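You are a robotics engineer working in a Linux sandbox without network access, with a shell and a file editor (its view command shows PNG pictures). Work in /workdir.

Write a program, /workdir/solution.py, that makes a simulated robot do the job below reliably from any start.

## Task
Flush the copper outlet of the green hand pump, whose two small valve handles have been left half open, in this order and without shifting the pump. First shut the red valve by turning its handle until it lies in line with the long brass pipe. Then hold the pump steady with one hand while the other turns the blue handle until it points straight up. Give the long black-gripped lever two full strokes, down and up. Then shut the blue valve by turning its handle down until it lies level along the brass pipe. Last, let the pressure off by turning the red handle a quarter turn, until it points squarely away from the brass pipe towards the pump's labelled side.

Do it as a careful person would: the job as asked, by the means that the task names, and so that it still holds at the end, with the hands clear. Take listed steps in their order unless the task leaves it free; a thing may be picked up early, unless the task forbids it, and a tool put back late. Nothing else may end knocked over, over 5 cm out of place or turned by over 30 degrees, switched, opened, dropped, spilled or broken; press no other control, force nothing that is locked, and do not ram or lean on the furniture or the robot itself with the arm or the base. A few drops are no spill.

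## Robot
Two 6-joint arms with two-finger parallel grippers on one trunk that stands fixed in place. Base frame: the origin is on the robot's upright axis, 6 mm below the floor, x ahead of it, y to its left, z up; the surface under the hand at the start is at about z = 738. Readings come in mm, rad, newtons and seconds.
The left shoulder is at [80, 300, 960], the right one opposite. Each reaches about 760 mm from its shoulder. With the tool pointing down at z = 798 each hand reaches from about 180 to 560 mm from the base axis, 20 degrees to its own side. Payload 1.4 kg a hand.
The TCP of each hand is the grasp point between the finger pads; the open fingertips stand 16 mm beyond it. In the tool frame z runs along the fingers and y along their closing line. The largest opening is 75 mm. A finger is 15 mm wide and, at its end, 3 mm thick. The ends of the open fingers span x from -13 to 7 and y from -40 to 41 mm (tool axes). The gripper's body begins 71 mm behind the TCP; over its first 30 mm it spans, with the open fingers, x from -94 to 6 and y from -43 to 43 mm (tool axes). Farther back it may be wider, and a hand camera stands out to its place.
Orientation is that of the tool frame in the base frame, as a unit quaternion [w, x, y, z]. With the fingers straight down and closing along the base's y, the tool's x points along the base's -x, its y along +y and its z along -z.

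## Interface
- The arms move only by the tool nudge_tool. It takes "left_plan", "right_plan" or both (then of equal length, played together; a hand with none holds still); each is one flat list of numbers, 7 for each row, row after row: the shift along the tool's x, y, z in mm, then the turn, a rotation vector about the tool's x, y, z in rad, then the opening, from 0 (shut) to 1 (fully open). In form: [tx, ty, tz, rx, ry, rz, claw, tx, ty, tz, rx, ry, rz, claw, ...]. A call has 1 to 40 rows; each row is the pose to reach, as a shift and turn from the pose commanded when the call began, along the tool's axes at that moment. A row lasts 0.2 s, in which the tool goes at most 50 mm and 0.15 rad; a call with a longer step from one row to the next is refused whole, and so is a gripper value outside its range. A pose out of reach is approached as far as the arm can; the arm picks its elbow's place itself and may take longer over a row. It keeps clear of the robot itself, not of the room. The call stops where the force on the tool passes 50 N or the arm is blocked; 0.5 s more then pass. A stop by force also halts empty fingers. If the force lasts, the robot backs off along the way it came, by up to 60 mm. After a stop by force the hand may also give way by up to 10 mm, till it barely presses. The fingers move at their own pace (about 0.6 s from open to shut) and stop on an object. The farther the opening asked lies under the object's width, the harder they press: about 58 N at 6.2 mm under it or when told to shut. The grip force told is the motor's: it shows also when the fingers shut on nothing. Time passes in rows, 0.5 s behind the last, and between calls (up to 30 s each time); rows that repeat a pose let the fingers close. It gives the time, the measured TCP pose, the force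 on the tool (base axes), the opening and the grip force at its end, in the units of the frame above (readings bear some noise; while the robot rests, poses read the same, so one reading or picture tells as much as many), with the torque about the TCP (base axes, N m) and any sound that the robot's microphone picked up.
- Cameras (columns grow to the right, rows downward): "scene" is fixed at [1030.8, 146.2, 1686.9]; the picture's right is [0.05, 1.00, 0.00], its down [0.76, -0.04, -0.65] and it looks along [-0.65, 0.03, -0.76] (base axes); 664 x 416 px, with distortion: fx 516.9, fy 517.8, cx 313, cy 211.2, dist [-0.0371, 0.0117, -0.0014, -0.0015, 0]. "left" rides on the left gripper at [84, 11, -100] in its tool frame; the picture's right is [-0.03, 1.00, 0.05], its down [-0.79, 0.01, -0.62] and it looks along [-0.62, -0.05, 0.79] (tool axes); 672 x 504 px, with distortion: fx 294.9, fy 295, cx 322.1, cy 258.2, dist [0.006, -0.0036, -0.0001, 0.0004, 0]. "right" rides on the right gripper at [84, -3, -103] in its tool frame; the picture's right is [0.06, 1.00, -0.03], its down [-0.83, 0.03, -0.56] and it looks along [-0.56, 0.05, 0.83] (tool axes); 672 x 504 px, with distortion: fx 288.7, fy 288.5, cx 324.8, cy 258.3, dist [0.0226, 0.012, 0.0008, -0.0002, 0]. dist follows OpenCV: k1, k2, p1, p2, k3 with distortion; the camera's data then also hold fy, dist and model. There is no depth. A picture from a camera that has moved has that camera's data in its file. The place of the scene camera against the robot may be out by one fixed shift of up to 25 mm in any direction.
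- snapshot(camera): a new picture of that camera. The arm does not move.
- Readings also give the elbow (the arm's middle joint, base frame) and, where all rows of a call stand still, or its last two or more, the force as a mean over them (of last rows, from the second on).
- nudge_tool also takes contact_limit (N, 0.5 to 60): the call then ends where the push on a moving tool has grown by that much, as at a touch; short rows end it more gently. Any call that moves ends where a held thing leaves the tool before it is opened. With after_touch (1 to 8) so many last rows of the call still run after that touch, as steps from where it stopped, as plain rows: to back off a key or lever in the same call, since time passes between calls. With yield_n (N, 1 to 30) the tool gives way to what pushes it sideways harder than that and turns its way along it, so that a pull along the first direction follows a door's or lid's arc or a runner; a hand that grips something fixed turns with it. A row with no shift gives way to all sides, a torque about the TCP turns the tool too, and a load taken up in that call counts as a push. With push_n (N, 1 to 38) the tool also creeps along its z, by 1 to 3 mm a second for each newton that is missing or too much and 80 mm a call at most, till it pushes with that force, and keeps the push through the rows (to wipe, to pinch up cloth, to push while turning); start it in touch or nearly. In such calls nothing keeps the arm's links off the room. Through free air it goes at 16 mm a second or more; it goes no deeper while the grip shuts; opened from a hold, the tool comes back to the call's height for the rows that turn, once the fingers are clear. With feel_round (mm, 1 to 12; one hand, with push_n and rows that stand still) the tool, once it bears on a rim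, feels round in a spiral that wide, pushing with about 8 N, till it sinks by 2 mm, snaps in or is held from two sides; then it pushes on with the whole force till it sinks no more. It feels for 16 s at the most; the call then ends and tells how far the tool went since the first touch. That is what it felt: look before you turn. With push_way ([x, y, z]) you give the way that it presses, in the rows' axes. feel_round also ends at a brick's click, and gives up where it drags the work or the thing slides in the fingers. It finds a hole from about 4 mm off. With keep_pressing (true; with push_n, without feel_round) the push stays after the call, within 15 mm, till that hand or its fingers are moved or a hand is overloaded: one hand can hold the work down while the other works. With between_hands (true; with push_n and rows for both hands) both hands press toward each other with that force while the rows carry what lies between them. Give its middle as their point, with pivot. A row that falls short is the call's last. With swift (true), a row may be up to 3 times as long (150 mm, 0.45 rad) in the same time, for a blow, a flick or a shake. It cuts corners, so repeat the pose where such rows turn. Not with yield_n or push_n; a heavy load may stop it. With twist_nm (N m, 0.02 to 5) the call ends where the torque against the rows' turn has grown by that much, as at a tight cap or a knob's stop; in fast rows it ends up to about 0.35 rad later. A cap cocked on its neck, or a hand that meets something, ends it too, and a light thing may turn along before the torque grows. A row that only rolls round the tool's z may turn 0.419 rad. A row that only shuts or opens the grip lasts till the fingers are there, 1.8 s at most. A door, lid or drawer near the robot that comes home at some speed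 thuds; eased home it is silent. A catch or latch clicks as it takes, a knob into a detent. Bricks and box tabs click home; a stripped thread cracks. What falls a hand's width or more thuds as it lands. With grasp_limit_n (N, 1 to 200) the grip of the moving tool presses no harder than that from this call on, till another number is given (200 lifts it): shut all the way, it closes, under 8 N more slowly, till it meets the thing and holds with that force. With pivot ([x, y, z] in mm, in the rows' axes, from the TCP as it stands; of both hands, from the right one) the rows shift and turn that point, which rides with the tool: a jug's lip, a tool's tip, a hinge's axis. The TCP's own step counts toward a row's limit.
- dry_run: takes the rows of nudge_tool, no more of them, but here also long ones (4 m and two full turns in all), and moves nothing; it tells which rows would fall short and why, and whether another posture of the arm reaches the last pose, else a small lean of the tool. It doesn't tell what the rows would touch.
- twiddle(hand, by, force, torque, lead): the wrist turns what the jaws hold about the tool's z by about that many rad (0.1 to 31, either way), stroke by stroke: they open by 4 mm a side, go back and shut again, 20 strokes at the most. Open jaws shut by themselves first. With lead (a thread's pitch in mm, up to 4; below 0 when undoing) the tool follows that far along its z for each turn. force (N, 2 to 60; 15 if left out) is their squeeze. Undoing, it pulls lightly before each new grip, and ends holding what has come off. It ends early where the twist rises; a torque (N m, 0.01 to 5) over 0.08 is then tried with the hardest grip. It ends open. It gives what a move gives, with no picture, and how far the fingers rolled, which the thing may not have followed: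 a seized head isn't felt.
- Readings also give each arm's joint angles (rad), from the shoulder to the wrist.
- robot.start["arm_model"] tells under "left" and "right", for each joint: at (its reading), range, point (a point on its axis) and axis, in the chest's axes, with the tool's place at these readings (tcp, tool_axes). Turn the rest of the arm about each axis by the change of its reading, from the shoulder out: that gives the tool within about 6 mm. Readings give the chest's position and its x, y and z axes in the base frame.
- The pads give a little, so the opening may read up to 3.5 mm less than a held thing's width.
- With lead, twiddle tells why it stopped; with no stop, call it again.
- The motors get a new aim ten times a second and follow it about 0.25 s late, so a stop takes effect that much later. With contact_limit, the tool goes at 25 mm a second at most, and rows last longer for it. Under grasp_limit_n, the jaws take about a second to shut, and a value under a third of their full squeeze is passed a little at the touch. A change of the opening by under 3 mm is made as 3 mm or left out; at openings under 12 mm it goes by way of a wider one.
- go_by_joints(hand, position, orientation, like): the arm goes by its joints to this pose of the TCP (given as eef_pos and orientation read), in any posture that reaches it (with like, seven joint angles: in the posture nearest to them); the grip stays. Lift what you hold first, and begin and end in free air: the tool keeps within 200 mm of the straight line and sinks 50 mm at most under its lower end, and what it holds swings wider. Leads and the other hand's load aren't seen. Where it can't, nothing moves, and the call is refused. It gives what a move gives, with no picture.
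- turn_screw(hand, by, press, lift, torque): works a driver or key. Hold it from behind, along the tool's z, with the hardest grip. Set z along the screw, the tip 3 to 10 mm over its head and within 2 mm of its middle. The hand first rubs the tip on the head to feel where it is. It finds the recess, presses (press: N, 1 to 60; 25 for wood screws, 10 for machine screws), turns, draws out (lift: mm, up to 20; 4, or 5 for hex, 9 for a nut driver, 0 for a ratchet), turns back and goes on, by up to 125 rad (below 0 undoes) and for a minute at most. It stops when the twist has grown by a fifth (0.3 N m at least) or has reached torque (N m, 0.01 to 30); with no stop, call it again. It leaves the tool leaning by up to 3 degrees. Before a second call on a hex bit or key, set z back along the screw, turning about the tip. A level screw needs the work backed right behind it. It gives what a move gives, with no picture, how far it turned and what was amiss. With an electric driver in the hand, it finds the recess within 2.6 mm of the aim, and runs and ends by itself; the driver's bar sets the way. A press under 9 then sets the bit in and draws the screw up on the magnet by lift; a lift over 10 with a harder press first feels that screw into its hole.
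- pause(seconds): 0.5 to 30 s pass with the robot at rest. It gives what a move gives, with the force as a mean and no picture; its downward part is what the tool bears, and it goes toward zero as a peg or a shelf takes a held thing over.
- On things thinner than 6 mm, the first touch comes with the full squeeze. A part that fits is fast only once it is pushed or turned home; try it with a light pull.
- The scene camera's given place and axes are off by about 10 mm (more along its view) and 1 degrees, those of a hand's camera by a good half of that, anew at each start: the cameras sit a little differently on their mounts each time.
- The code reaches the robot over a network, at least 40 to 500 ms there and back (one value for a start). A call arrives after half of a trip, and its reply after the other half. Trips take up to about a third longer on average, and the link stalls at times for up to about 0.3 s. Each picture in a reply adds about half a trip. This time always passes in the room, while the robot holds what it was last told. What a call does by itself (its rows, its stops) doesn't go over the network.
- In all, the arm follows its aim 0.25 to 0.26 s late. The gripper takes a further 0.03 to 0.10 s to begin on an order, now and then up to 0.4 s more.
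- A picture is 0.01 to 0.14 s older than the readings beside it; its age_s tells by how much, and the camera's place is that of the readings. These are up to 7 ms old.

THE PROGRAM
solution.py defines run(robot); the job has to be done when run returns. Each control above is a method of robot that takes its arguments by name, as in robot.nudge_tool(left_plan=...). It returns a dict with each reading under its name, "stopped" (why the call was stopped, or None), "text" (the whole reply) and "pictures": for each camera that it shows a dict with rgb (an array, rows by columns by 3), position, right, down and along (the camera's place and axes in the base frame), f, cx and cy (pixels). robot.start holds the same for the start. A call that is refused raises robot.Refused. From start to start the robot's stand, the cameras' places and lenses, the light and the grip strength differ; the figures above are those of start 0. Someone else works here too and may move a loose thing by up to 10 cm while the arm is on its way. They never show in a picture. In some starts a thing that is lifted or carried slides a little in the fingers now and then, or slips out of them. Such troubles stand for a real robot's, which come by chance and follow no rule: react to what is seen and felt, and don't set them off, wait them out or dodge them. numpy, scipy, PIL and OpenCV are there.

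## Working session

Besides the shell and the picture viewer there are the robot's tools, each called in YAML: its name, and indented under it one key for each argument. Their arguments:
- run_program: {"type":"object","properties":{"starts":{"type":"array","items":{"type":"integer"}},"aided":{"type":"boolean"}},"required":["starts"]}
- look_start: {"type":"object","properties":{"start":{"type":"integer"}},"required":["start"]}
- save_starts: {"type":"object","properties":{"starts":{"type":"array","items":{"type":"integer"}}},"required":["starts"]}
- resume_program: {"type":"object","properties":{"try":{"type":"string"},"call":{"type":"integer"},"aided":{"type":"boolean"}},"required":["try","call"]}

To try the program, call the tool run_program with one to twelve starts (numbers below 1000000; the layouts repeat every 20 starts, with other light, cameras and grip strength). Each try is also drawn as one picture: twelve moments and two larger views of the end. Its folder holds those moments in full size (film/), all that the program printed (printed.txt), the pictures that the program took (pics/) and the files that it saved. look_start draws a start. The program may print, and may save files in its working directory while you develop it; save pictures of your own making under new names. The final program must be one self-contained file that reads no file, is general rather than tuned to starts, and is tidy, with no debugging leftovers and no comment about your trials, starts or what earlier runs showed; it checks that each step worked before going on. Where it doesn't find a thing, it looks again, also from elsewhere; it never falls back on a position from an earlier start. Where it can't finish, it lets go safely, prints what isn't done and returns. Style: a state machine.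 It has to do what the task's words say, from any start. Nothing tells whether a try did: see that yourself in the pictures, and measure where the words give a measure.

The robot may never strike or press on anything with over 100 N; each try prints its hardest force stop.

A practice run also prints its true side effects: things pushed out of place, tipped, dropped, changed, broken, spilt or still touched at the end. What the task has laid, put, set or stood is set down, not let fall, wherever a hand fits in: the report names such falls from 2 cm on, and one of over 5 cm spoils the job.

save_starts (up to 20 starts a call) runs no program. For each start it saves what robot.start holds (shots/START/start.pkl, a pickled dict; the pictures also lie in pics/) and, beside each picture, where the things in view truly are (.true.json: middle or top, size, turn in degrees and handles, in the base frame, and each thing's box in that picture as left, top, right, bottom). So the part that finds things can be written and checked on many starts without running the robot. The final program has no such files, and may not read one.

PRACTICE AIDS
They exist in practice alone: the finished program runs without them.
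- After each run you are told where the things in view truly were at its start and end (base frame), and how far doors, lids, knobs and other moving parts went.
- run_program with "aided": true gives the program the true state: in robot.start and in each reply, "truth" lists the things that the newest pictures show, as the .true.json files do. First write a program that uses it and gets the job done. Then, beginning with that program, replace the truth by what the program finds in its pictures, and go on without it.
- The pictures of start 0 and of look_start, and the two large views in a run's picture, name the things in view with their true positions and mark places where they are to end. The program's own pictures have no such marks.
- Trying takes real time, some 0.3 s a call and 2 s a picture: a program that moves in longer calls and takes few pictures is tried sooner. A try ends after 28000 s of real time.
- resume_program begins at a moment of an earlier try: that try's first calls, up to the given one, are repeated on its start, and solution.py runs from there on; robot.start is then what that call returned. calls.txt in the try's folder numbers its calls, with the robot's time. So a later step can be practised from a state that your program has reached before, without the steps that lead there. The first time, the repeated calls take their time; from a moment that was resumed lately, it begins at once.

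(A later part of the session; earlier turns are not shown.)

View /workdir/pics/all0.png

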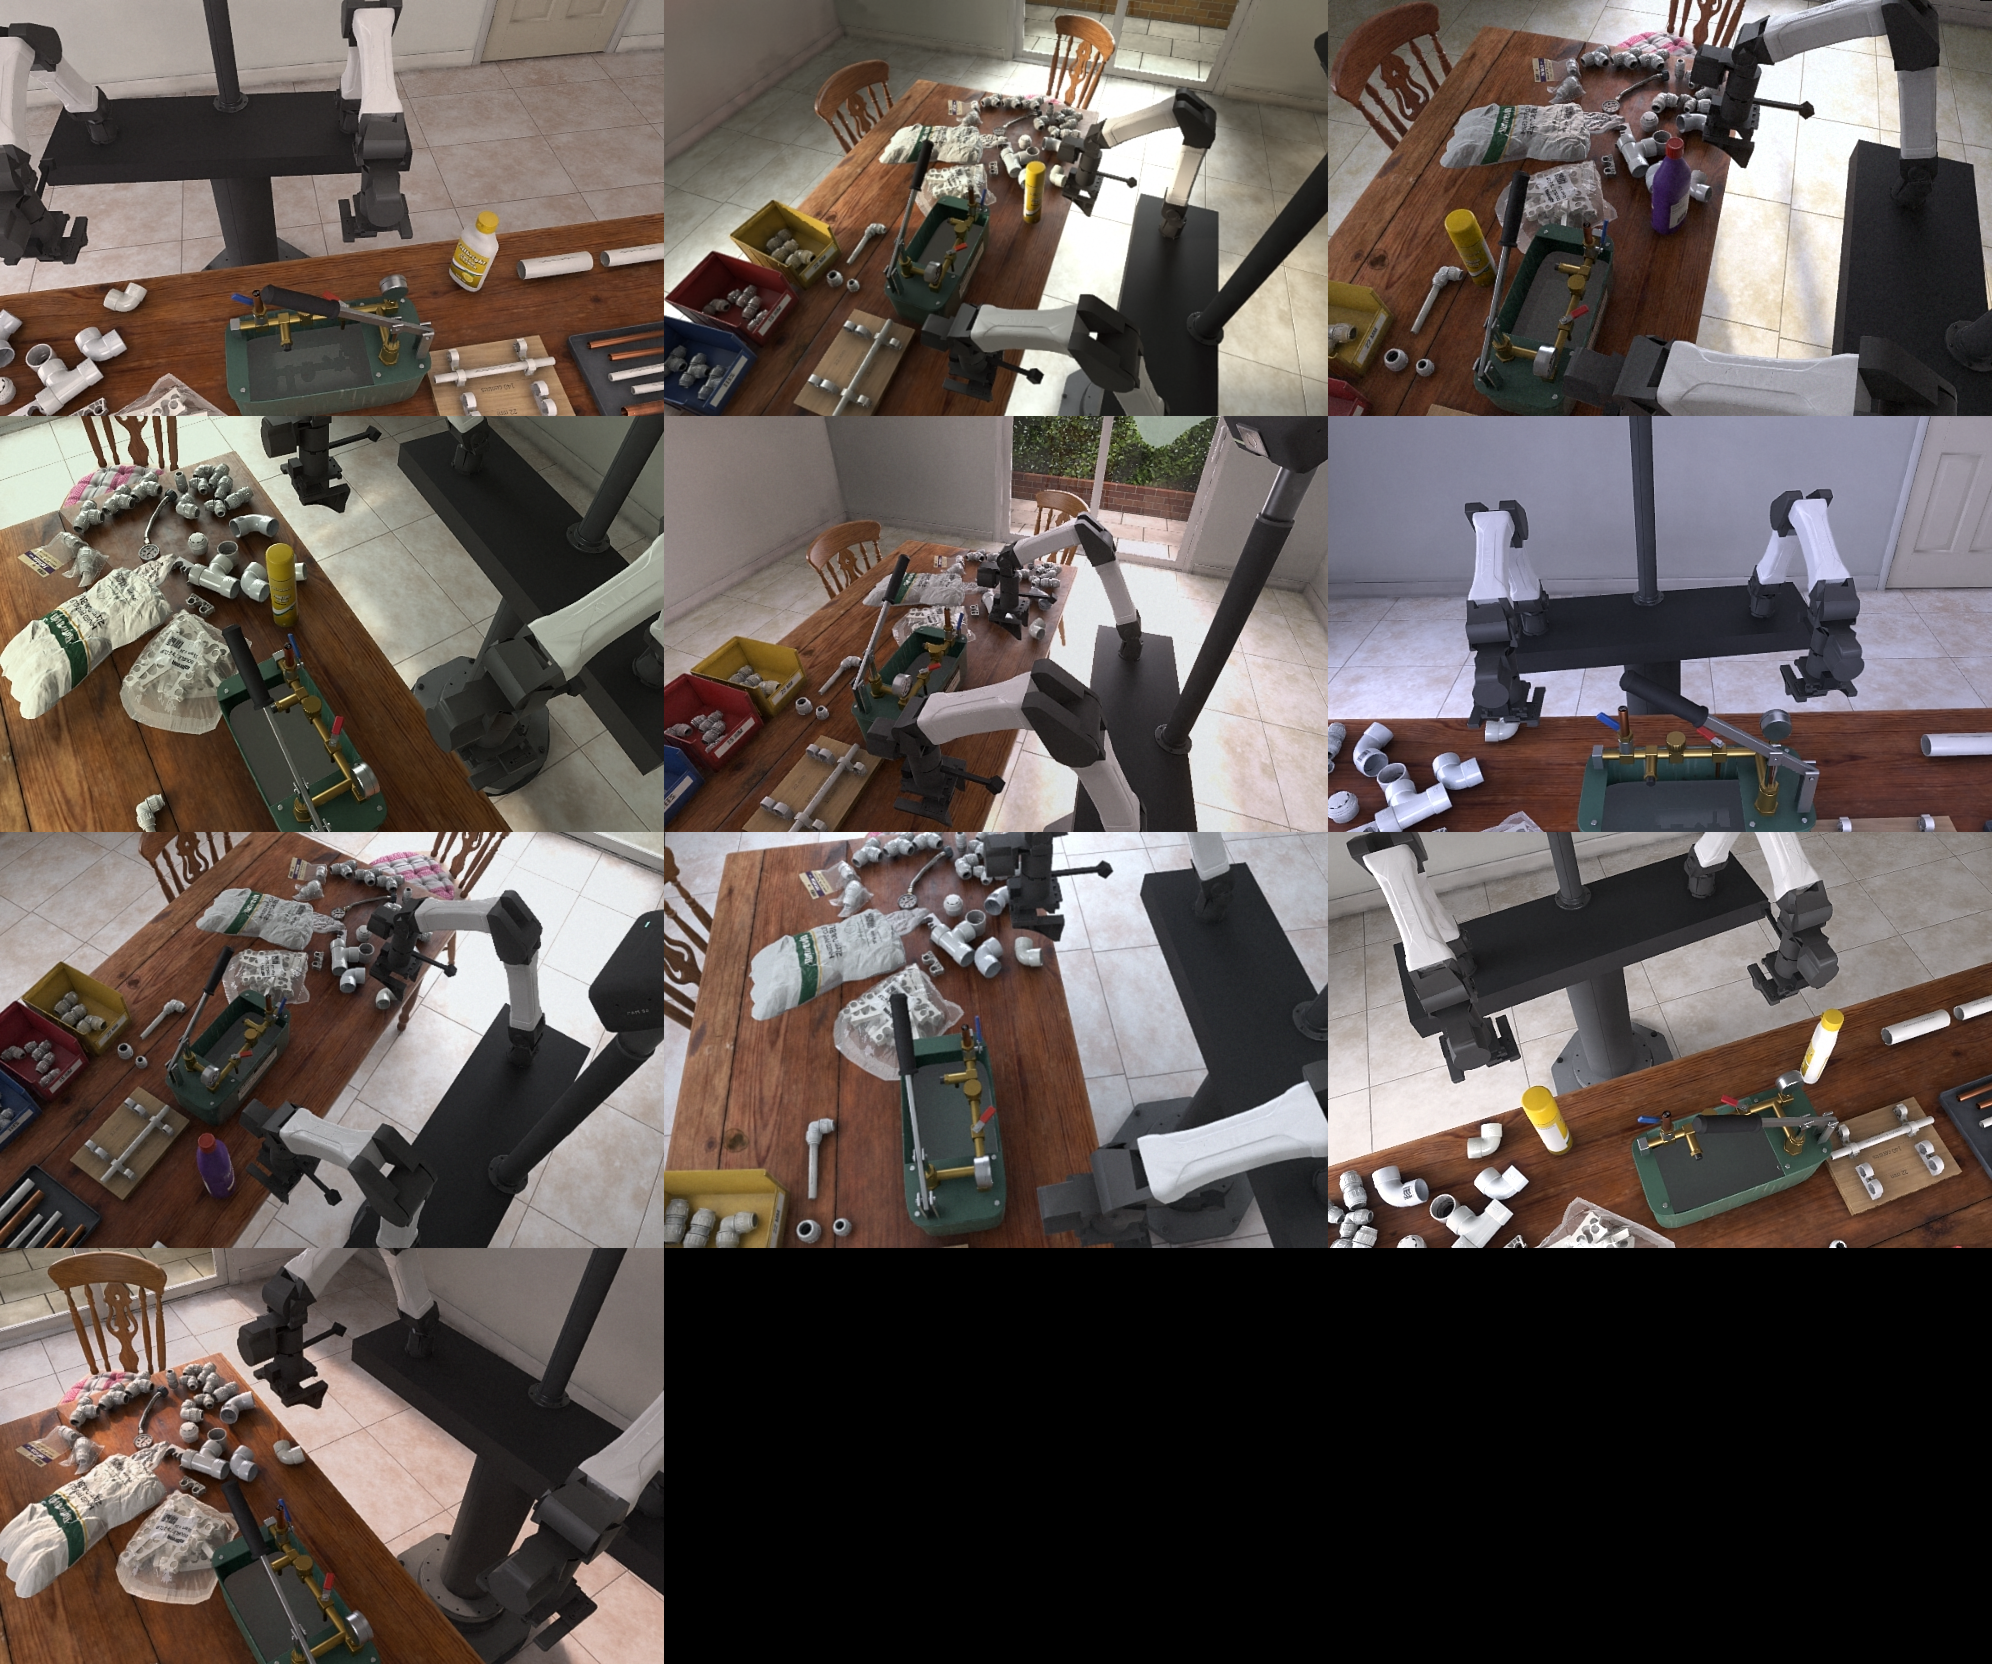

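View /workdir/pics/all1.png

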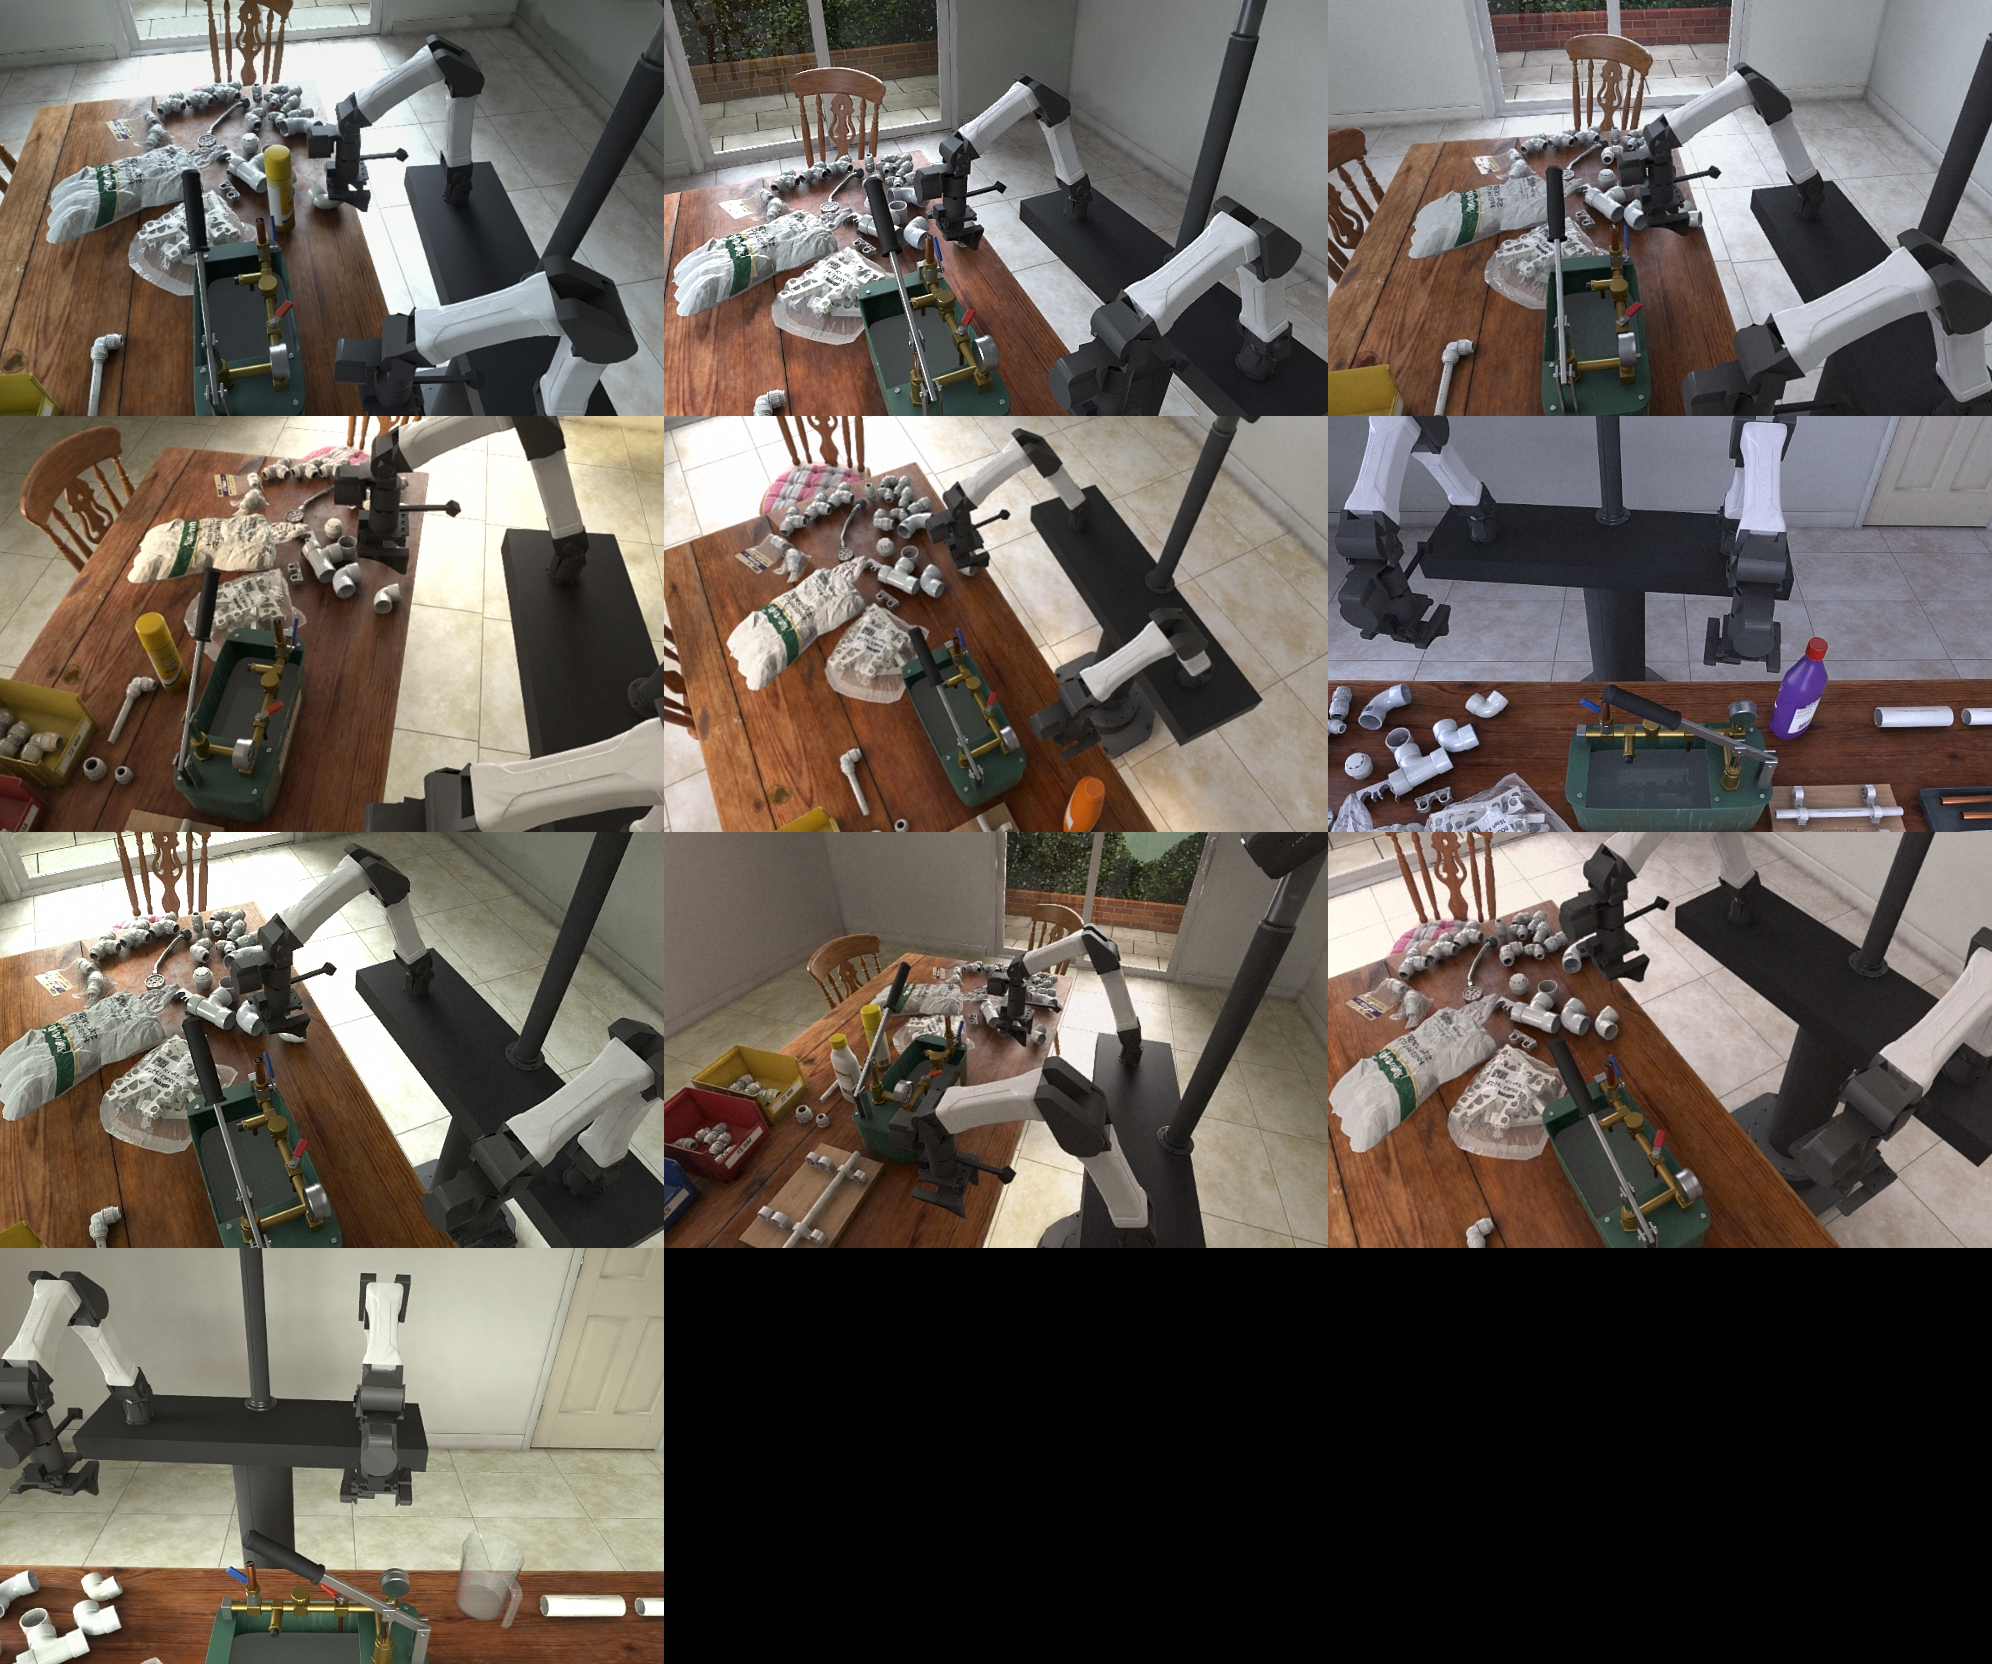

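```bash
cd /workdir && cat > tr.py <<'E'
import json,pickle,numpy as np
def truth(i):
    T={}
    for c in ('scene','left','right'):
        for t in json.load(open(f'shots/{i}/pics/000_{c}.true.json'))['things']: T.setdefault(t['name'],t)
    return T
def start(i): return pickle.load(open(f'shots/{i}/start.pkl','rb'))
if __name__=='__main__':
  for i in range(20):
    T=truth(i); print('---',i, start(i)['pictures']['scene']['position'],start(i)['left_eef_pos'],start(i)['right_eef_pos'])
    for n in T:
        if any(k in n for k in ('pump','valve','blanking')): print('  ',{k:v for k,v in T[n].items() if k not in('box','moves','tilt')})
E
python3 tr.py
```

```text
--- 0 [1030.8  146.2 1686.9] [393.0, 302.1, 890.4] [397.6, -301.4, 884.4]
   {'name': 'red release valve', 'centre': [568.0, 215.0, 902.0], 'handles': [[565.0, 211.0, 903.0]], 'axis': [0.0, 0.0, -1.0], 'pivot': [584.0, 234.0, 900.0], 'now': 45.0, 'shut_open': [0.0, 90.0]}
   {'name': 'green test pump', 'centre': [634.0, 200.0, 858.0], 'size': [348.0, 166.0, 241.0], 'yaw': -85.0, 'foot_top_z': [738.0, 979.0]}
   {'name': 'blue stub valve', 'centre': [579.0, 65.0, 927.0], 'handles': [[579.0, 56.0, 936.0]], 'axis': [-1.0, -0.1, 0.0], 'pivot': [579.0, 88.0, 904.0], 'now': 45.0, 'shut_open': [0.0, 90.0]}
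   {'name': 'pump lever', 'centre': [672.0, 199.0, 1050.0], 'handles': [[676.0, 159.0, 1080.0]], 'axis': [1.0, 0.1, 0.0], 'pivot': [657.0, 357.0, 935.0], 'now': -0.0, 'shut_open': [0.0, 36.0]}
   {'name': 'brass blanking cap', 'centre': [590.0, 166.0, 906.0], 'size': [31.0, 31.0, 15.0], 'yaw': -85.0, 'foot_top_z': [898.0, 914.0]}
   {'name': 'pump piston', 'centre': [662.0, 304.0, 931.0], 'axis': [0.0, 0.0, -1.0], 'now': 0.0, 'shut_open': [0.0, 39.0]}
--- 1 [ 260.2  577.  1778. ] [397.5, 303.0, 885.2] [302.4, -299.6, 884.3]
   {'name': 'red release valve', 'centre': [589.0, 53.0, 969.0], 'handles': [[585.0, 49.0, 970.0]], 'axis': [0.0, 0.0, -1.0], 'pivot': [608.0, 72.0, 967.0], 'now': 45.0, 'shut_open': [0.0, 90.0]}
   {'name': 'green test pump', 'centre': [658.0, 31.0, 922.0], 'size': [373.0, 178.0, 258.0], 'yaw': -89.0, 'foot_top_z': [793.0, 1051.0]}
   {'name': 'blue stub valve', 'centre': [588.0, -108.0, 996.0], 'handles': [[587.0, -117.0, 1005.0]], 'axis': [-1.0, -0.02, 0.0], 'pivot': [590.0, -84.0, 972.0], 'now': 45.0, 'shut_open': [0.0, 90.0]}
   {'name': 'pump lever', 'centre': [699.0, 27.0, 1128.0], 'handles': [[700.0, -16.0, 1160.0]], 'axis': [1.0, 0.02, 0.0], 'pivot': [696.0, 197.0, 1005.0], 'now': -0.0, 'shut_open': [0.0, 36.0]}
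--- 2 [ 370.8  484.6 1682.5] [396.9, 299.6, 885.1] [393.6, -300.6, 884.4]
   {'name': 'red release valve', 'centre': [595.0, 140.0, 876.0], 'handles': [[591.0, 136.0, 877.0]], 'axis': [0.0, 0.0, -1.0], 'pivot': [611.0, 158.0, 874.0], 'now': 45.0, 'shut_open': [0.0, 90.0]}
   {'name': 'green test pump', 'centre': [658.0, 123.0, 834.0], 'size': [340.0, 162.0, 235.0], 'yaw': -87.0, 'foot_top_z': [716.0, 951.0]}
   {'name': 'blue stub valve', 'centre': [599.0, -7.0, 901.0], 'handles': [[599.0, -15.0, 909.0]], 'axis': [-1.0, -0.06, 0.0], 'pivot': [600.0, 16.0, 879.0], 'now': 45.0, 'shut_open': [0.0, 90.0]}
   {'name': 'pump lever', 'centre': [696.0, 121.0, 1021.0], 'handles': [[698.0, 82.0, 1050.0]], 'axis': [1.0, 0.06, 0.0], 'pivot': [687.0, 276.0, 909.0], 'now': -0.0, 'shut_open': [0.0, 36.0]}
   {'name': 'brass blanking cap', 'centre': [615.0, 92.0, 880.0], 'size': [30.0, 30.0, 15.0], 'yaw': -87.0, 'foot_top_z': [873.0, 888.0]}
--- 3 [ 740.7  502.5 1652.4] [396.8, 298.1, 885.0] [396.5, -299.6, 884.2]
   {'name': 'red release valve', 'centre': [605.0, 176.0, 875.0], 'handles': [[602.0, 172.0, 876.0]], 'axis': [0.0, 0.0, -1.0], 'pivot': [621.0, 194.0, 873.0], 'now': 45.0, 'shut_open': [0.0, 90.0]}
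   {'name': 'green test pump', 'centre': [669.0, 161.0, 832.0], 'size': [341.0, 163.0, 236.0], 'yaw': -85.0, 'foot_top_z': [714.0, 950.0]}
   {'name': 'blue stub valve', 'centre': [615.0, 29.0, 900.0], 'handles': [[615.0, 21.0, 908.0]], 'axis': [-1.0, -0.09, 0.0], 'pivot': [615.0, 51.0, 878.0], 'now': 45.0, 'shut_open': [0.0, 90.0]}
   {'name': 'pump lever', 'centre': [707.0, 160.0, 1021.0], 'handles': [[711.0, 121.0, 1049.0]], 'axis': [1.0, 0.09, 0.0], 'pivot': [693.0, 315.0, 908.0], 'now': -0.0, 'shut_open': [0.0, 36.0]}
   {'name': 'brass blanking cap', 'centre': [627.0, 128.0, 879.0], 'size': [30.0, 30.0, 15.0], 'yaw': -85.0, 'foot_top_z': [872.0, 887.0]}
   {'name': 'pump piston', 'centre': [698.0, 263.0, 903.0], 'axis': [0.0, 0.0, -1.0], 'now': 0.0, 'shut_open': [0.0, 39.0]}
--- 4 [ 233.4  662.3 1618.7] [397.7, 303.5, 885.3] [397.3, -299.4, 884.7]
   {'name': 'red release valve', 'centre': [557.0, 24.0, 965.0], 'handles': [[553.0, 21.0, 966.0]], 'axis': [0.0, 0.0, -1.0], 'pivot': [577.0, 42.0, 963.0], 'now': 45.0, 'shut_open': [0.0, 90.0]}
   {'name': 'green test pump', 'centre': [624.0, -2.0, 918.0], 'size': [375.0, 178.0, 259.0], 'yaw': -93.0, 'foot_top_z': [789.0, 1048.0]}
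   {'name': 'blue stub valve', 'centre': [544.0, -136.0, 993.0], 'handles': [[542.0, -146.0, 1002.0]], 'axis': [-1.0, 0.06, 0.0], 'pivot': [547.0, -112.0, 968.0], 'now': 45.0, 'shut_open': [0.0, 90.0]}
   {'name': 'pump lever', 'centre': [665.0, -9.0, 1125.0], 'handles': [[663.0, -53.0, 1157.0]], 'axis': [1.0, -0.06, 0.0], 'pivot': [675.0, 161.0, 1001.0], 'now': -0.0, 'shut_open': [0.0, 36.0]}
--- 5 [1157.4  -64.9 1618.2] [397.2, 301.2, 885.0] [395.6, -299.8, 883.9]
   {'name': 'red release valve', 'centre': [574.0, 56.0, 967.0], 'handles': [[569.0, 52.0, 968.0]], 'axis': [0.0, 0.0, -1.0], 'pivot': [594.0, 72.0, 965.0], 'now': 45.0, 'shut_open': [0.0, 90.0]}
   {'name': 'green test pump', 'centre': [639.0, 26.0, 920.0], 'size': [374.0, 178.0, 259.0], 'yaw': -96.0, 'foot_top_z': [791.0, 1050.0]}
   {'name': 'blue stub valve', 'centre': [552.0, -104.0, 994.0], 'handles': [[550.0, -113.0, 1004.0]], 'axis': [-0.99, 0.11, 0.0], 'pivot': [557.0, -80.0, 970.0], 'now': 45.0, 'shut_open': [0.0, 90.0]}
   {'name': 'pump lever', 'centre': [680.0, 17.0, 1127.0], 'handles': [[675.0, -27.0, 1158.0]], 'axis': [0.99, -0.11, 0.0], 'pivot': [698.0, 186.0, 1003.0], 'now': -0.0, 'shut_open': [0.0, 36.0]}
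   {'name': 'valve cap', 'centre': [522.0, -614.0, 832.0], 'size': [35.0, 35.0, 4.0], 'yaw': -96.0, 'foot_top_z': [830.0, 833.0]}
--- 6 [  84.1  580.4 2032.8] [306.3, 300.0, 884.2] [393.5, -297.3, 884.0]
   {'name': 'red release valve', 'centre': [599.0, 124.0, 899.0], 'handles': [[596.0, 121.0, 899.0]], 'axis': [0.0, 0.0, -1.0], 'pivot': [616.0, 143.0, 897.0], 'now': 45.0, 'shut_open': [0.0, 90.0]}
   {'name': 'green test pump', 'centre': [664.0, 106.0, 855.0], 'size': [349.0, 166.0, 242.0], 'yaw': -87.0, 'foot_top_z': [734.0, 976.0]}
   {'name': 'blue stub valve', 'centre': [602.0, -26.0, 924.0], 'handles': [[602.0, -35.0, 933.0]], 'axis': [-1.0, -0.05, 0.0], 'pivot': [603.0, -3.0, 901.0], 'now': 45.0, 'shut_open': [0.0, 90.0]}
   {'name': 'pump lever', 'centre': [703.0, 104.0, 1048.0], 'handles': [[705.0, 63.0, 1077.0]], 'axis': [1.0, 0.05, 0.0], 'pivot': [696.0, 262.0, 932.0], 'now': -0.0, 'shut_open': [0.0, 36.0]}
   {'name': 'valve cap', 'centre': [648.0, -501.0, 772.0], 'size': [32.0, 32.0, 3.0], 'yaw': -87.0, 'foot_top_z': [770.0, 774.0]}
   {'name': 'air admittance valve', 'centre': [648.0, -501.0, 752.0], 'size': [48.0, 48.0, 36.0], 'yaw': -87.0, 'foot_top_z': [734.0, 770.0]}
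--- 7 [ 580.2  451.2 1722.7] [398.7, 300.6, 885.3] [396.5, -300.9, 884.0]
   {'name': 'red release valve', 'centre': [591.0, 100.0, 891.0], 'handles': [[588.0, 96.0, 892.0]], 'axis': [0.0, 0.0, -1.0], 'pivot': [609.0, 116.0, 889.0], 'now': 45.0, 'shut_open': [0.0, 90.0]}
   {'name': 'green test pump', 'centre': [654.0, 77.0, 848.0], 'size': [344.0, 164.0, 238.0], 'yaw': -91.0, 'foot_top_z': [730.0, 967.0]}
   {'name': 'blue stub valve', 'centre': [584.0, -48.0, 917.0], 'handles': [[583.0, -57.0, 925.0]], 'axis': [-1.0, 0.02, 0.0], 'pivot': [586.0, -26.0, 894.0], 'now': 45.0, 'shut_open': [0.0, 90.0]}
   {'name': 'pump lever', 'centre': [692.0, 72.0, 1038.0], 'handles': [[691.0, 32.0, 1067.0]], 'axis': [1.0, -0.02, 0.0], 'pivot': [696.0, 228.0, 925.0], 'now': -0.0, 'shut_open': [0.0, 36.0]}
   {'name': 'pump gauge needle', 'centre': [601.0, 200.0, 925.0], 'axis': [1.0, -0.02, 0.0], 'pivot': [600.0, 200.0, 925.0], 'now': 0.0, 'shut_open': [0.0, 270.0]}
   {'name': 'valve cap', 'centre': [595.0, -518.0, 767.0], 'size': [32.0, 32.0, 3.0], 'yaw': -91.0, 'foot_top_z': [765.0, 769.0]}
--- 8 [ 965.7 -165.6 1763.1] [397.8, 299.6, 886.1] [306.8, -300.5, 884.4]
   {'name': 'red release valve', 'centre': [626.0, 79.0, 904.0], 'handles': [[622.0, 76.0, 905.0]], 'axis': [0.0, 0.0, -1.0], 'pivot': [645.0, 95.0, 902.0], 'now': 45.0, 'shut_open': [0.0, 90.0]}
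   {'name': 'green test pump', 'centre': [688.0, 52.0, 861.0], 'size': [348.0, 166.0, 241.0], 'yaw': -95.0, 'foot_top_z': [740.0, 981.0]}
   {'name': 'blue stub valve', 'centre': [609.0, -70.0, 930.0], 'handles': [[607.0, -78.0, 938.0]], 'axis': [-1.0, 0.09, 0.0], 'pivot': [613.0, -47.0, 907.0], 'now': 45.0, 'shut_open': [0.0, 90.0]}
   {'name': 'pump lever', 'centre': [726.0, 44.0, 1053.0], 'handles': [[722.0, 4.0, 1082.0]], 'axis': [1.0, -0.09, 0.0], 'pivot': [740.0, 202.0, 938.0], 'now': -0.0, 'shut_open': [0.0, 36.0]}
   {'name': 'brass blanking cap', 'centre': [639.0, 28.0, 909.0], 'size': [31.0, 31.0, 15.0], 'yaw': -95.0, 'foot_top_z': [901.0, 916.0]}
--- 9 [ 885.8  413.3 1584. ] [397.3, 303.2, 884.9] [397.5, -299.3, 884.0]
   {'name': 'red release valve', 'centre': [628.0, 77.0, 853.0], 'handles': [[624.0, 73.0, 854.0]], 'axis': [0.0, 0.0, -1.0], 'pivot': [645.0, 92.0, 851.0], 'now': 45.0, 'shut_open': [0.0, 90.0]}
   {'name': 'green test pump', 'centre': [687.0, 52.0, 811.0], 'size': [333.0, 159.0, 231.0], 'yaw': -95.0, 'foot_top_z': [696.0, 927.0]}
   {'name': 'blue stub valve', 'centre': [612.0, -66.0, 877.0], 'handles': [[611.0, -74.0, 886.0]], 'axis': [-1.0, 0.08, 0.0], 'pivot': [616.0, -45.0, 856.0], 'now': 45.0, 'shut_open': [0.0, 90.0]}
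   {'name': 'pump lever', 'centre': [723.0, 45.0, 995.0], 'handles': [[720.0, 6.0, 1024.0]], 'axis': [1.0, -0.08, 0.0], 'pivot': [735.0, 196.0, 885.0], 'now': -0.0, 'shut_open': [0.0, 36.0]}
   {'name': 'valve cap', 'centre': [598.0, -522.0, 732.0], 'size': [31.0, 31.0, 3.0], 'yaw': -95.0, 'foot_top_z': [731.0, 734.0]}
   {'name': 'air admittance valve', 'centre': [598.0, -522.0, 713.0], 'size': [46.0, 46.0, 34.0], 'yaw': -95.0, 'foot_top_z': [696.0, 730.0]}
--- 10 [ 501.7  599.6 1766.5] [299.9, 246.0, 884.9] [306.3, -299.1, 884.2]
   {'name': 'red release valve', 'centre': [513.0, 100.0, 1009.0], 'handles': [[509.0, 95.0, 1010.0]], 'axis': [0.0, 0.0, -1.0], 'pivot': [531.0, 121.0, 1007.0], 'now': 45.0, 'shut_open': [0.0, 90.0]}
   {'name': 'green test pump', 'centre': [586.0, 83.0, 961.0], 'size': [389.0, 185.0, 269.0], 'yaw': -85.0, 'foot_top_z': [826.0, 1095.0]}
   {'name': 'blue stub valve', 'centre': [523.0, -67.0, 1038.0], 'handles': [[523.0, -77.0, 1047.0]], 'axis': [-1.0, -0.09, 0.0], 'pivot': [524.0, -42.0, 1012.0], 'now': 45.0, 'shut_open': [0.0, 90.0]}
   {'name': 'pump lever', 'centre': [629.0, 82.0, 1175.0], 'handles': [[633.0, 37.0, 1208.0]], 'axis': [1.0, 0.09, 0.0], 'pivot': [614.0, 258.0, 1047.0], 'now': -0.0, 'shut_open': [0.0, 36.0]}
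   {'name': 'brass blanking cap', 'centre': [537.0, 46.0, 1014.0], 'size': [34.0, 34.0, 17.0], 'yaw': -85.0, 'foot_top_z': [1006.0, 1023.0]}
   {'name': 'pump piston', 'centre': [619.0, 199.0, 1042.0], 'axis': [0.0, 0.0, -1.0], 'now': 0.0, 'shut_open': [0.0, 44.0]}
--- 11 [ 819.6  612.7 1630.6] [396.9, 297.8, 885.3] [393.7, -300.5, 884.8]
   {'name': 'red release valve', 'centre': [566.0, 63.0, 996.0], 'handles': [[561.0, 59.0, 997.0]], 'axis': [0.0, 0.0, -1.0], 'pivot': [586.0, 81.0, 994.0], 'now': 45.0, 'shut_open': [0.0, 90.0]}
   {'name': 'green test pump', 'centre': [636.0, 35.0, 948.0], 'size': [389.0, 185.0, 269.0], 'yaw': -93.0, 'foot_top_z': [813.0, 1082.0]}
   {'name': 'blue stub valve', 'centre': [552.0, -104.0, 1025.0], 'handles': [[551.0, -114.0, 1034.0]], 'axis': [-1.0, 0.06, 0.0], 'pivot': [556.0, -79.0, 999.0], 'now': 45.0, 'shut_open': [0.0, 90.0]}
   {'name': 'pump lever', 'centre': [678.0, 28.0, 1163.0], 'handles': [[676.0, -17.0, 1195.0]], 'axis': [1.0, -0.06, 0.0], 'pivot': [688.0, 205.0, 1034.0], 'now': -0.0, 'shut_open': [0.0, 36.0]}
   {'name': 'pump piston', 'centre': [685.0, 146.0, 1029.0], 'axis': [0.0, 0.0, -1.0], 'now': 0.0, 'shut_open': [0.0, 44.0]}
--- 12 [ 616.7  651.8 1666.8] [396.3, 302.0, 885.9] [398.9, -299.6, 884.9]
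   {'name': 'red release valve', 'centre': [567.0, 47.0, 975.0], 'handles': [[562.0, 43.0, 976.0]], 'axis': [0.0, 0.0, -1.0], 'pivot': [587.0, 65.0, 973.0], 'now': 45.0, 'shut_open': [0.0, 90.0]}
   {'name': 'green test pump', 'centre': [634.0, 20.0, 928.0], 'size': [377.0, 179.0, 261.0], 'yaw': -93.0, 'foot_top_z': [798.0, 1059.0]}
   {'name': 'blue stub valve', 'centre': [552.0, -114.0, 1003.0], 'handles': [[551.0, -124.0, 1012.0]], 'axis': [-1.0, 0.06, 0.0], 'pivot': [556.0, -90.0, 978.0], 'now': 45.0, 'shut_open': [0.0, 90.0]}
   {'name': 'pump lever', 'centre': [675.0, 13.0, 1136.0], 'handles': [[673.0, -30.0, 1168.0]], 'axis': [1.0, -0.06, 0.0], 'pivot': [686.0, 184.0, 1012.0], 'now': -0.0, 'shut_open': [0.0, 36.0]}
--- 13 [ 463.7  531.8 1692.4] [306.6, 303.1, 884.6] [397.2, -300.3, 884.1]
   {'name': 'red release valve', 'centre': [609.0, 77.0, 880.0], 'handles': [[605.0, 74.0, 881.0]], 'axis': [0.0, 0.0, -1.0], 'pivot': [628.0, 92.0, 878.0], 'now': 45.0, 'shut_open': [0.0, 90.0]}
   {'name': 'green test pump', 'centre': [669.0, 50.0, 837.0], 'size': [343.0, 163.0, 237.0], 'yaw': -96.0, 'foot_top_z': [719.0, 956.0]}
   {'name': 'blue stub valve', 'centre': [590.0, -70.0, 905.0], 'handles': [[588.0, -78.0, 914.0]], 'axis': [-0.99, 0.1, 0.0], 'pivot': [594.0, -48.0, 883.0], 'now': 45.0, 'shut_open': [0.0, 90.0]}
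   {'name': 'pump lever', 'centre': [707.0, 41.0, 1027.0], 'handles': [[703.0, 2.0, 1056.0]], 'axis': [0.99, -0.1, 0.0], 'pivot': [723.0, 197.0, 913.0], 'now': -0.0, 'shut_open': [0.0, 36.0]}
   {'name': 'valve cap', 'centre': [564.0, -538.0, 756.0], 'size': [32.0, 32.0, 3.0], 'yaw': -96.0, 'foot_top_z': [754.0, 758.0]}
--- 14 [ 810.3  669.5 2146.3] [398.2, 302.8, 884.9] [397.8, -298.6, 883.9]
   {'name': 'red release valve', 'centre': [584.0, 183.0, 982.0], 'handles': [[580.0, 178.0, 983.0]], 'axis': [0.0, 0.0, -1.0], 'pivot': [602.0, 203.0, 980.0], 'now': 45.0, 'shut_open': [0.0, 90.0]}
   {'name': 'green test pump', 'centre': [654.0, 163.0, 935.0], 'size': [380.0, 181.0, 263.0], 'yaw': -87.0, 'foot_top_z': [804.0, 1066.0]}
   {'name': 'blue stub valve', 'centre': [588.0, 19.0, 1010.0], 'handles': [[588.0, 10.0, 1020.0]], 'axis': [-1.0, -0.05, 0.0], 'pivot': [589.0, 44.0, 985.0], 'now': 45.0, 'shut_open': [0.0, 90.0]}
   {'name': 'pump lever', 'centre': [697.0, 161.0, 1145.0], 'handles': [[699.0, 117.0, 1177.0]], 'axis': [1.0, 0.05, 0.0], 'pivot': [688.0, 333.0, 1019.0], 'now': -0.0, 'shut_open': [0.0, 36.0]}
   {'name': 'brass blanking cap', 'centre': [606.0, 129.0, 987.0], 'size': [34.0, 34.0, 17.0], 'yaw': -87.0, 'foot_top_z': [979.0, 996.0]}
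   {'name': 'valve cap', 'centre': [641.0, -497.0, 845.0], 'size': [35.0, 35.0, 4.0], 'yaw': -87.0, 'foot_top_z': [843.0, 847.0]}
--- 15 [1000.9  198.3 1587.7] [398.1, 299.0, 885.6] [397.9, -300.5, 884.5]
   {'name': 'red release valve', 'centre': [549.0, 198.0, 865.0], 'handles': [[545.0, 194.0, 866.0]], 'axis': [0.0, 0.0, -1.0], 'pivot': [564.0, 216.0, 863.0], 'now': 45.0, 'shut_open': [0.0, 90.0]}
   {'name': 'green test pump', 'centre': [611.0, 183.0, 823.0], 'size': [334.0, 159.0, 231.0], 'yaw': -85.0, 'foot_top_z': [708.0, 939.0]}
   {'name': 'blue stub valve', 'centre': [558.0, 54.0, 890.0], 'handles': [[558.0, 46.0, 898.0]], 'axis': [-1.0, -0.09, 0.0], 'pivot': [558.0, 76.0, 868.0], 'now': 45.0, 'shut_open': [0.0, 90.0]}
   {'name': 'pump lever', 'centre': [649.0, 182.0, 1008.0], 'handles': [[652.0, 144.0, 1036.0]], 'axis': [1.0, 0.09, 0.0], 'pivot': [635.0, 334.0, 897.0], 'now': -0.0, 'shut_open': [0.0, 36.0]}
   {'name': 'brass blanking cap', 'centre': [570.0, 151.0, 869.0], 'size': [30.0, 30.0, 15.0], 'yaw': -85.0, 'foot_top_z': [862.0, 877.0]}
   {'name': 'pump piston', 'centre': [639.0, 283.0, 893.0], 'axis': [0.0, 0.0, -1.0], 'now': 0.0, 'shut_open': [0.0, 38.0]}
--- 16 [ 734.   534.4 1772.2] [303.3, 298.2, 891.9] [393.7, -299.2, 884.7]
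   {'name': 'red release valve', 'centre': [543.0, 87.0, 992.0], 'handles': [[539.0, 83.0, 993.0]], 'axis': [0.0, 0.0, -1.0], 'pivot': [563.0, 105.0, 990.0], 'now': 45.0, 'shut_open': [0.0, 90.0]}
   {'name': 'green test pump', 'centre': [613.0, 60.0, 944.0], 'size': [387.0, 184.0, 268.0], 'yaw': -93.0, 'foot_top_z': [810.0, 1078.0]}
   {'name': 'blue stub valve', 'centre': [531.0, -79.0, 1021.0], 'handles': [[530.0, -89.0, 1030.0]], 'axis': [-1.0, 0.04, 0.0], 'pivot': [535.0, -54.0, 995.0], 'now': 45.0, 'shut_open': [0.0, 90.0]}
   {'name': 'pump lever', 'centre': [655.0, 54.0, 1157.0], 'handles': [[653.0, 9.0, 1190.0]], 'axis': [1.0, -0.04, 0.0], 'pivot': [663.0, 229.0, 1030.0], 'now': -0.0, 'shut_open': [0.0, 36.0]}
--- 17 [ 253.   680.7 1614.1] [398.8, 298.2, 885.1] [397.0, -299.9, 883.8]
   {'name': 'red release valve', 'centre': [570.0, 63.0, 983.0], 'handles': [[566.0, 59.0, 984.0]], 'axis': [0.0, 0.0, -1.0], 'pivot': [590.0, 81.0, 981.0], 'now': 45.0, 'shut_open': [0.0, 90.0]}
   {'name': 'green test pump', 'centre': [639.0, 36.0, 935.0], 'size': [382.0, 182.0, 265.0], 'yaw': -93.0, 'foot_top_z': [803.0, 1068.0]}
   {'name': 'blue stub valve', 'centre': [558.0, -102.0, 1011.0], 'handles': [[557.0, -111.0, 1021.0]], 'axis': [-1.0, 0.05, 0.0], 'pivot': [562.0, -77.0, 986.0], 'now': 45.0, 'shut_open': [0.0, 90.0]}
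   {'name': 'pump lever', 'centre': [681.0, 29.0, 1146.0], 'handles': [[679.0, -15.0, 1179.0]], 'axis': [1.0, -0.05, 0.0], 'pivot': [689.0, 203.0, 1020.0], 'now': -0.0, 'shut_open': [0.0, 36.0]}
   {'name': 'pump piston', 'centre': [686.0, 145.0, 1015.0], 'axis': [0.0, 0.0, -1.0], 'now': 0.0, 'shut_open': [0.0, 43.0]}
--- 18 [ 864.8  391.2 1664.7] [398.0, 298.7, 885.5] [396.2, -301.0, 884.4]
   {'name': 'red release valve', 'centre': [613.0, 73.0, 893.0], 'handles': [[608.0, 70.0, 894.0]], 'axis': [0.0, 0.0, -1.0], 'pivot': [631.0, 88.0, 891.0], 'now': 45.0, 'shut_open': [0.0, 90.0]}
   {'name': 'green test pump', 'centre': [673.0, 45.0, 850.0], 'size': [344.0, 164.0, 238.0], 'yaw': -96.0, 'foot_top_z': [731.0, 969.0]}
   {'name': 'blue stub valve', 'centre': [593.0, -74.0, 918.0], 'handles': [[591.0, -82.0, 926.0]], 'axis': [-0.99, 0.11, 0.0], 'pivot': [597.0, -52.0, 895.0], 'now': 45.0, 'shut_open': [0.0, 90.0]}
   {'name': 'pump lever', 'centre': [710.0, 37.0, 1040.0], 'handles': [[706.0, -2.0, 1069.0]], 'axis': [0.99, -0.11, 0.0], 'pivot': [727.0, 193.0, 926.0], 'now': -0.0, 'shut_open': [0.0, 36.0]}
   {'name': 'valve cap', 'centre': [566.0, -544.0, 768.0], 'size': [32.0, 32.0, 3.0], 'yaw': -96.0, 'foot_top_z': [766.0, 770.0]}
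   {'name': 'air admittance valve', 'centre': [566.0, -544.0, 748.0], 'size': [47.0, 47.0, 35.0], 'yaw': -96.0, 'foot_top_z': [731.0, 766.0]}
--- 19 [1183.7  216.3 1494.6] [395.2, 299.3, 888.3] [397.6, -301.3, 884.4]
   {'name': 'red release valve', 'centre': [621.0, 220.0, 872.0], 'handles': [[618.0, 217.0, 873.0]], 'axis': [0.0, 0.0, -1.0], 'pivot': [637.0, 238.0, 870.0], 'now': 45.0, 'shut_open': [0.0, 90.0]}
   {'name': 'green test pump', 'centre': [684.0, 203.0, 830.0], 'size': [335.0, 160.0, 232.0], 'yaw': -87.0, 'foot_top_z': [714.0, 946.0]}
   {'name': 'blue stub valve', 'centre': [624.0, 76.0, 897.0], 'handles': [[624.0, 68.0, 905.0]], 'axis': [-1.0, -0.05, 0.0], 'pivot': [625.0, 98.0, 875.0], 'now': 45.0, 'shut_open': [0.0, 90.0]}
   {'name': 'pump lever', 'centre': [721.0, 200.0, 1015.0], 'handles': [[723.0, 162.0, 1044.0]], 'axis': [1.0, 0.05, 0.0], 'pivot': [714.0, 353.0, 904.0], 'now': -0.0, 'shut_open': [0.0, 36.0]}
   {'name': 'brass blanking cap', 'centre': [640.0, 173.0, 876.0], 'size': [30.0, 30.0, 15.0], 'yaw': -87.0, 'foot_top_z': [869.0, 884.0]}
```

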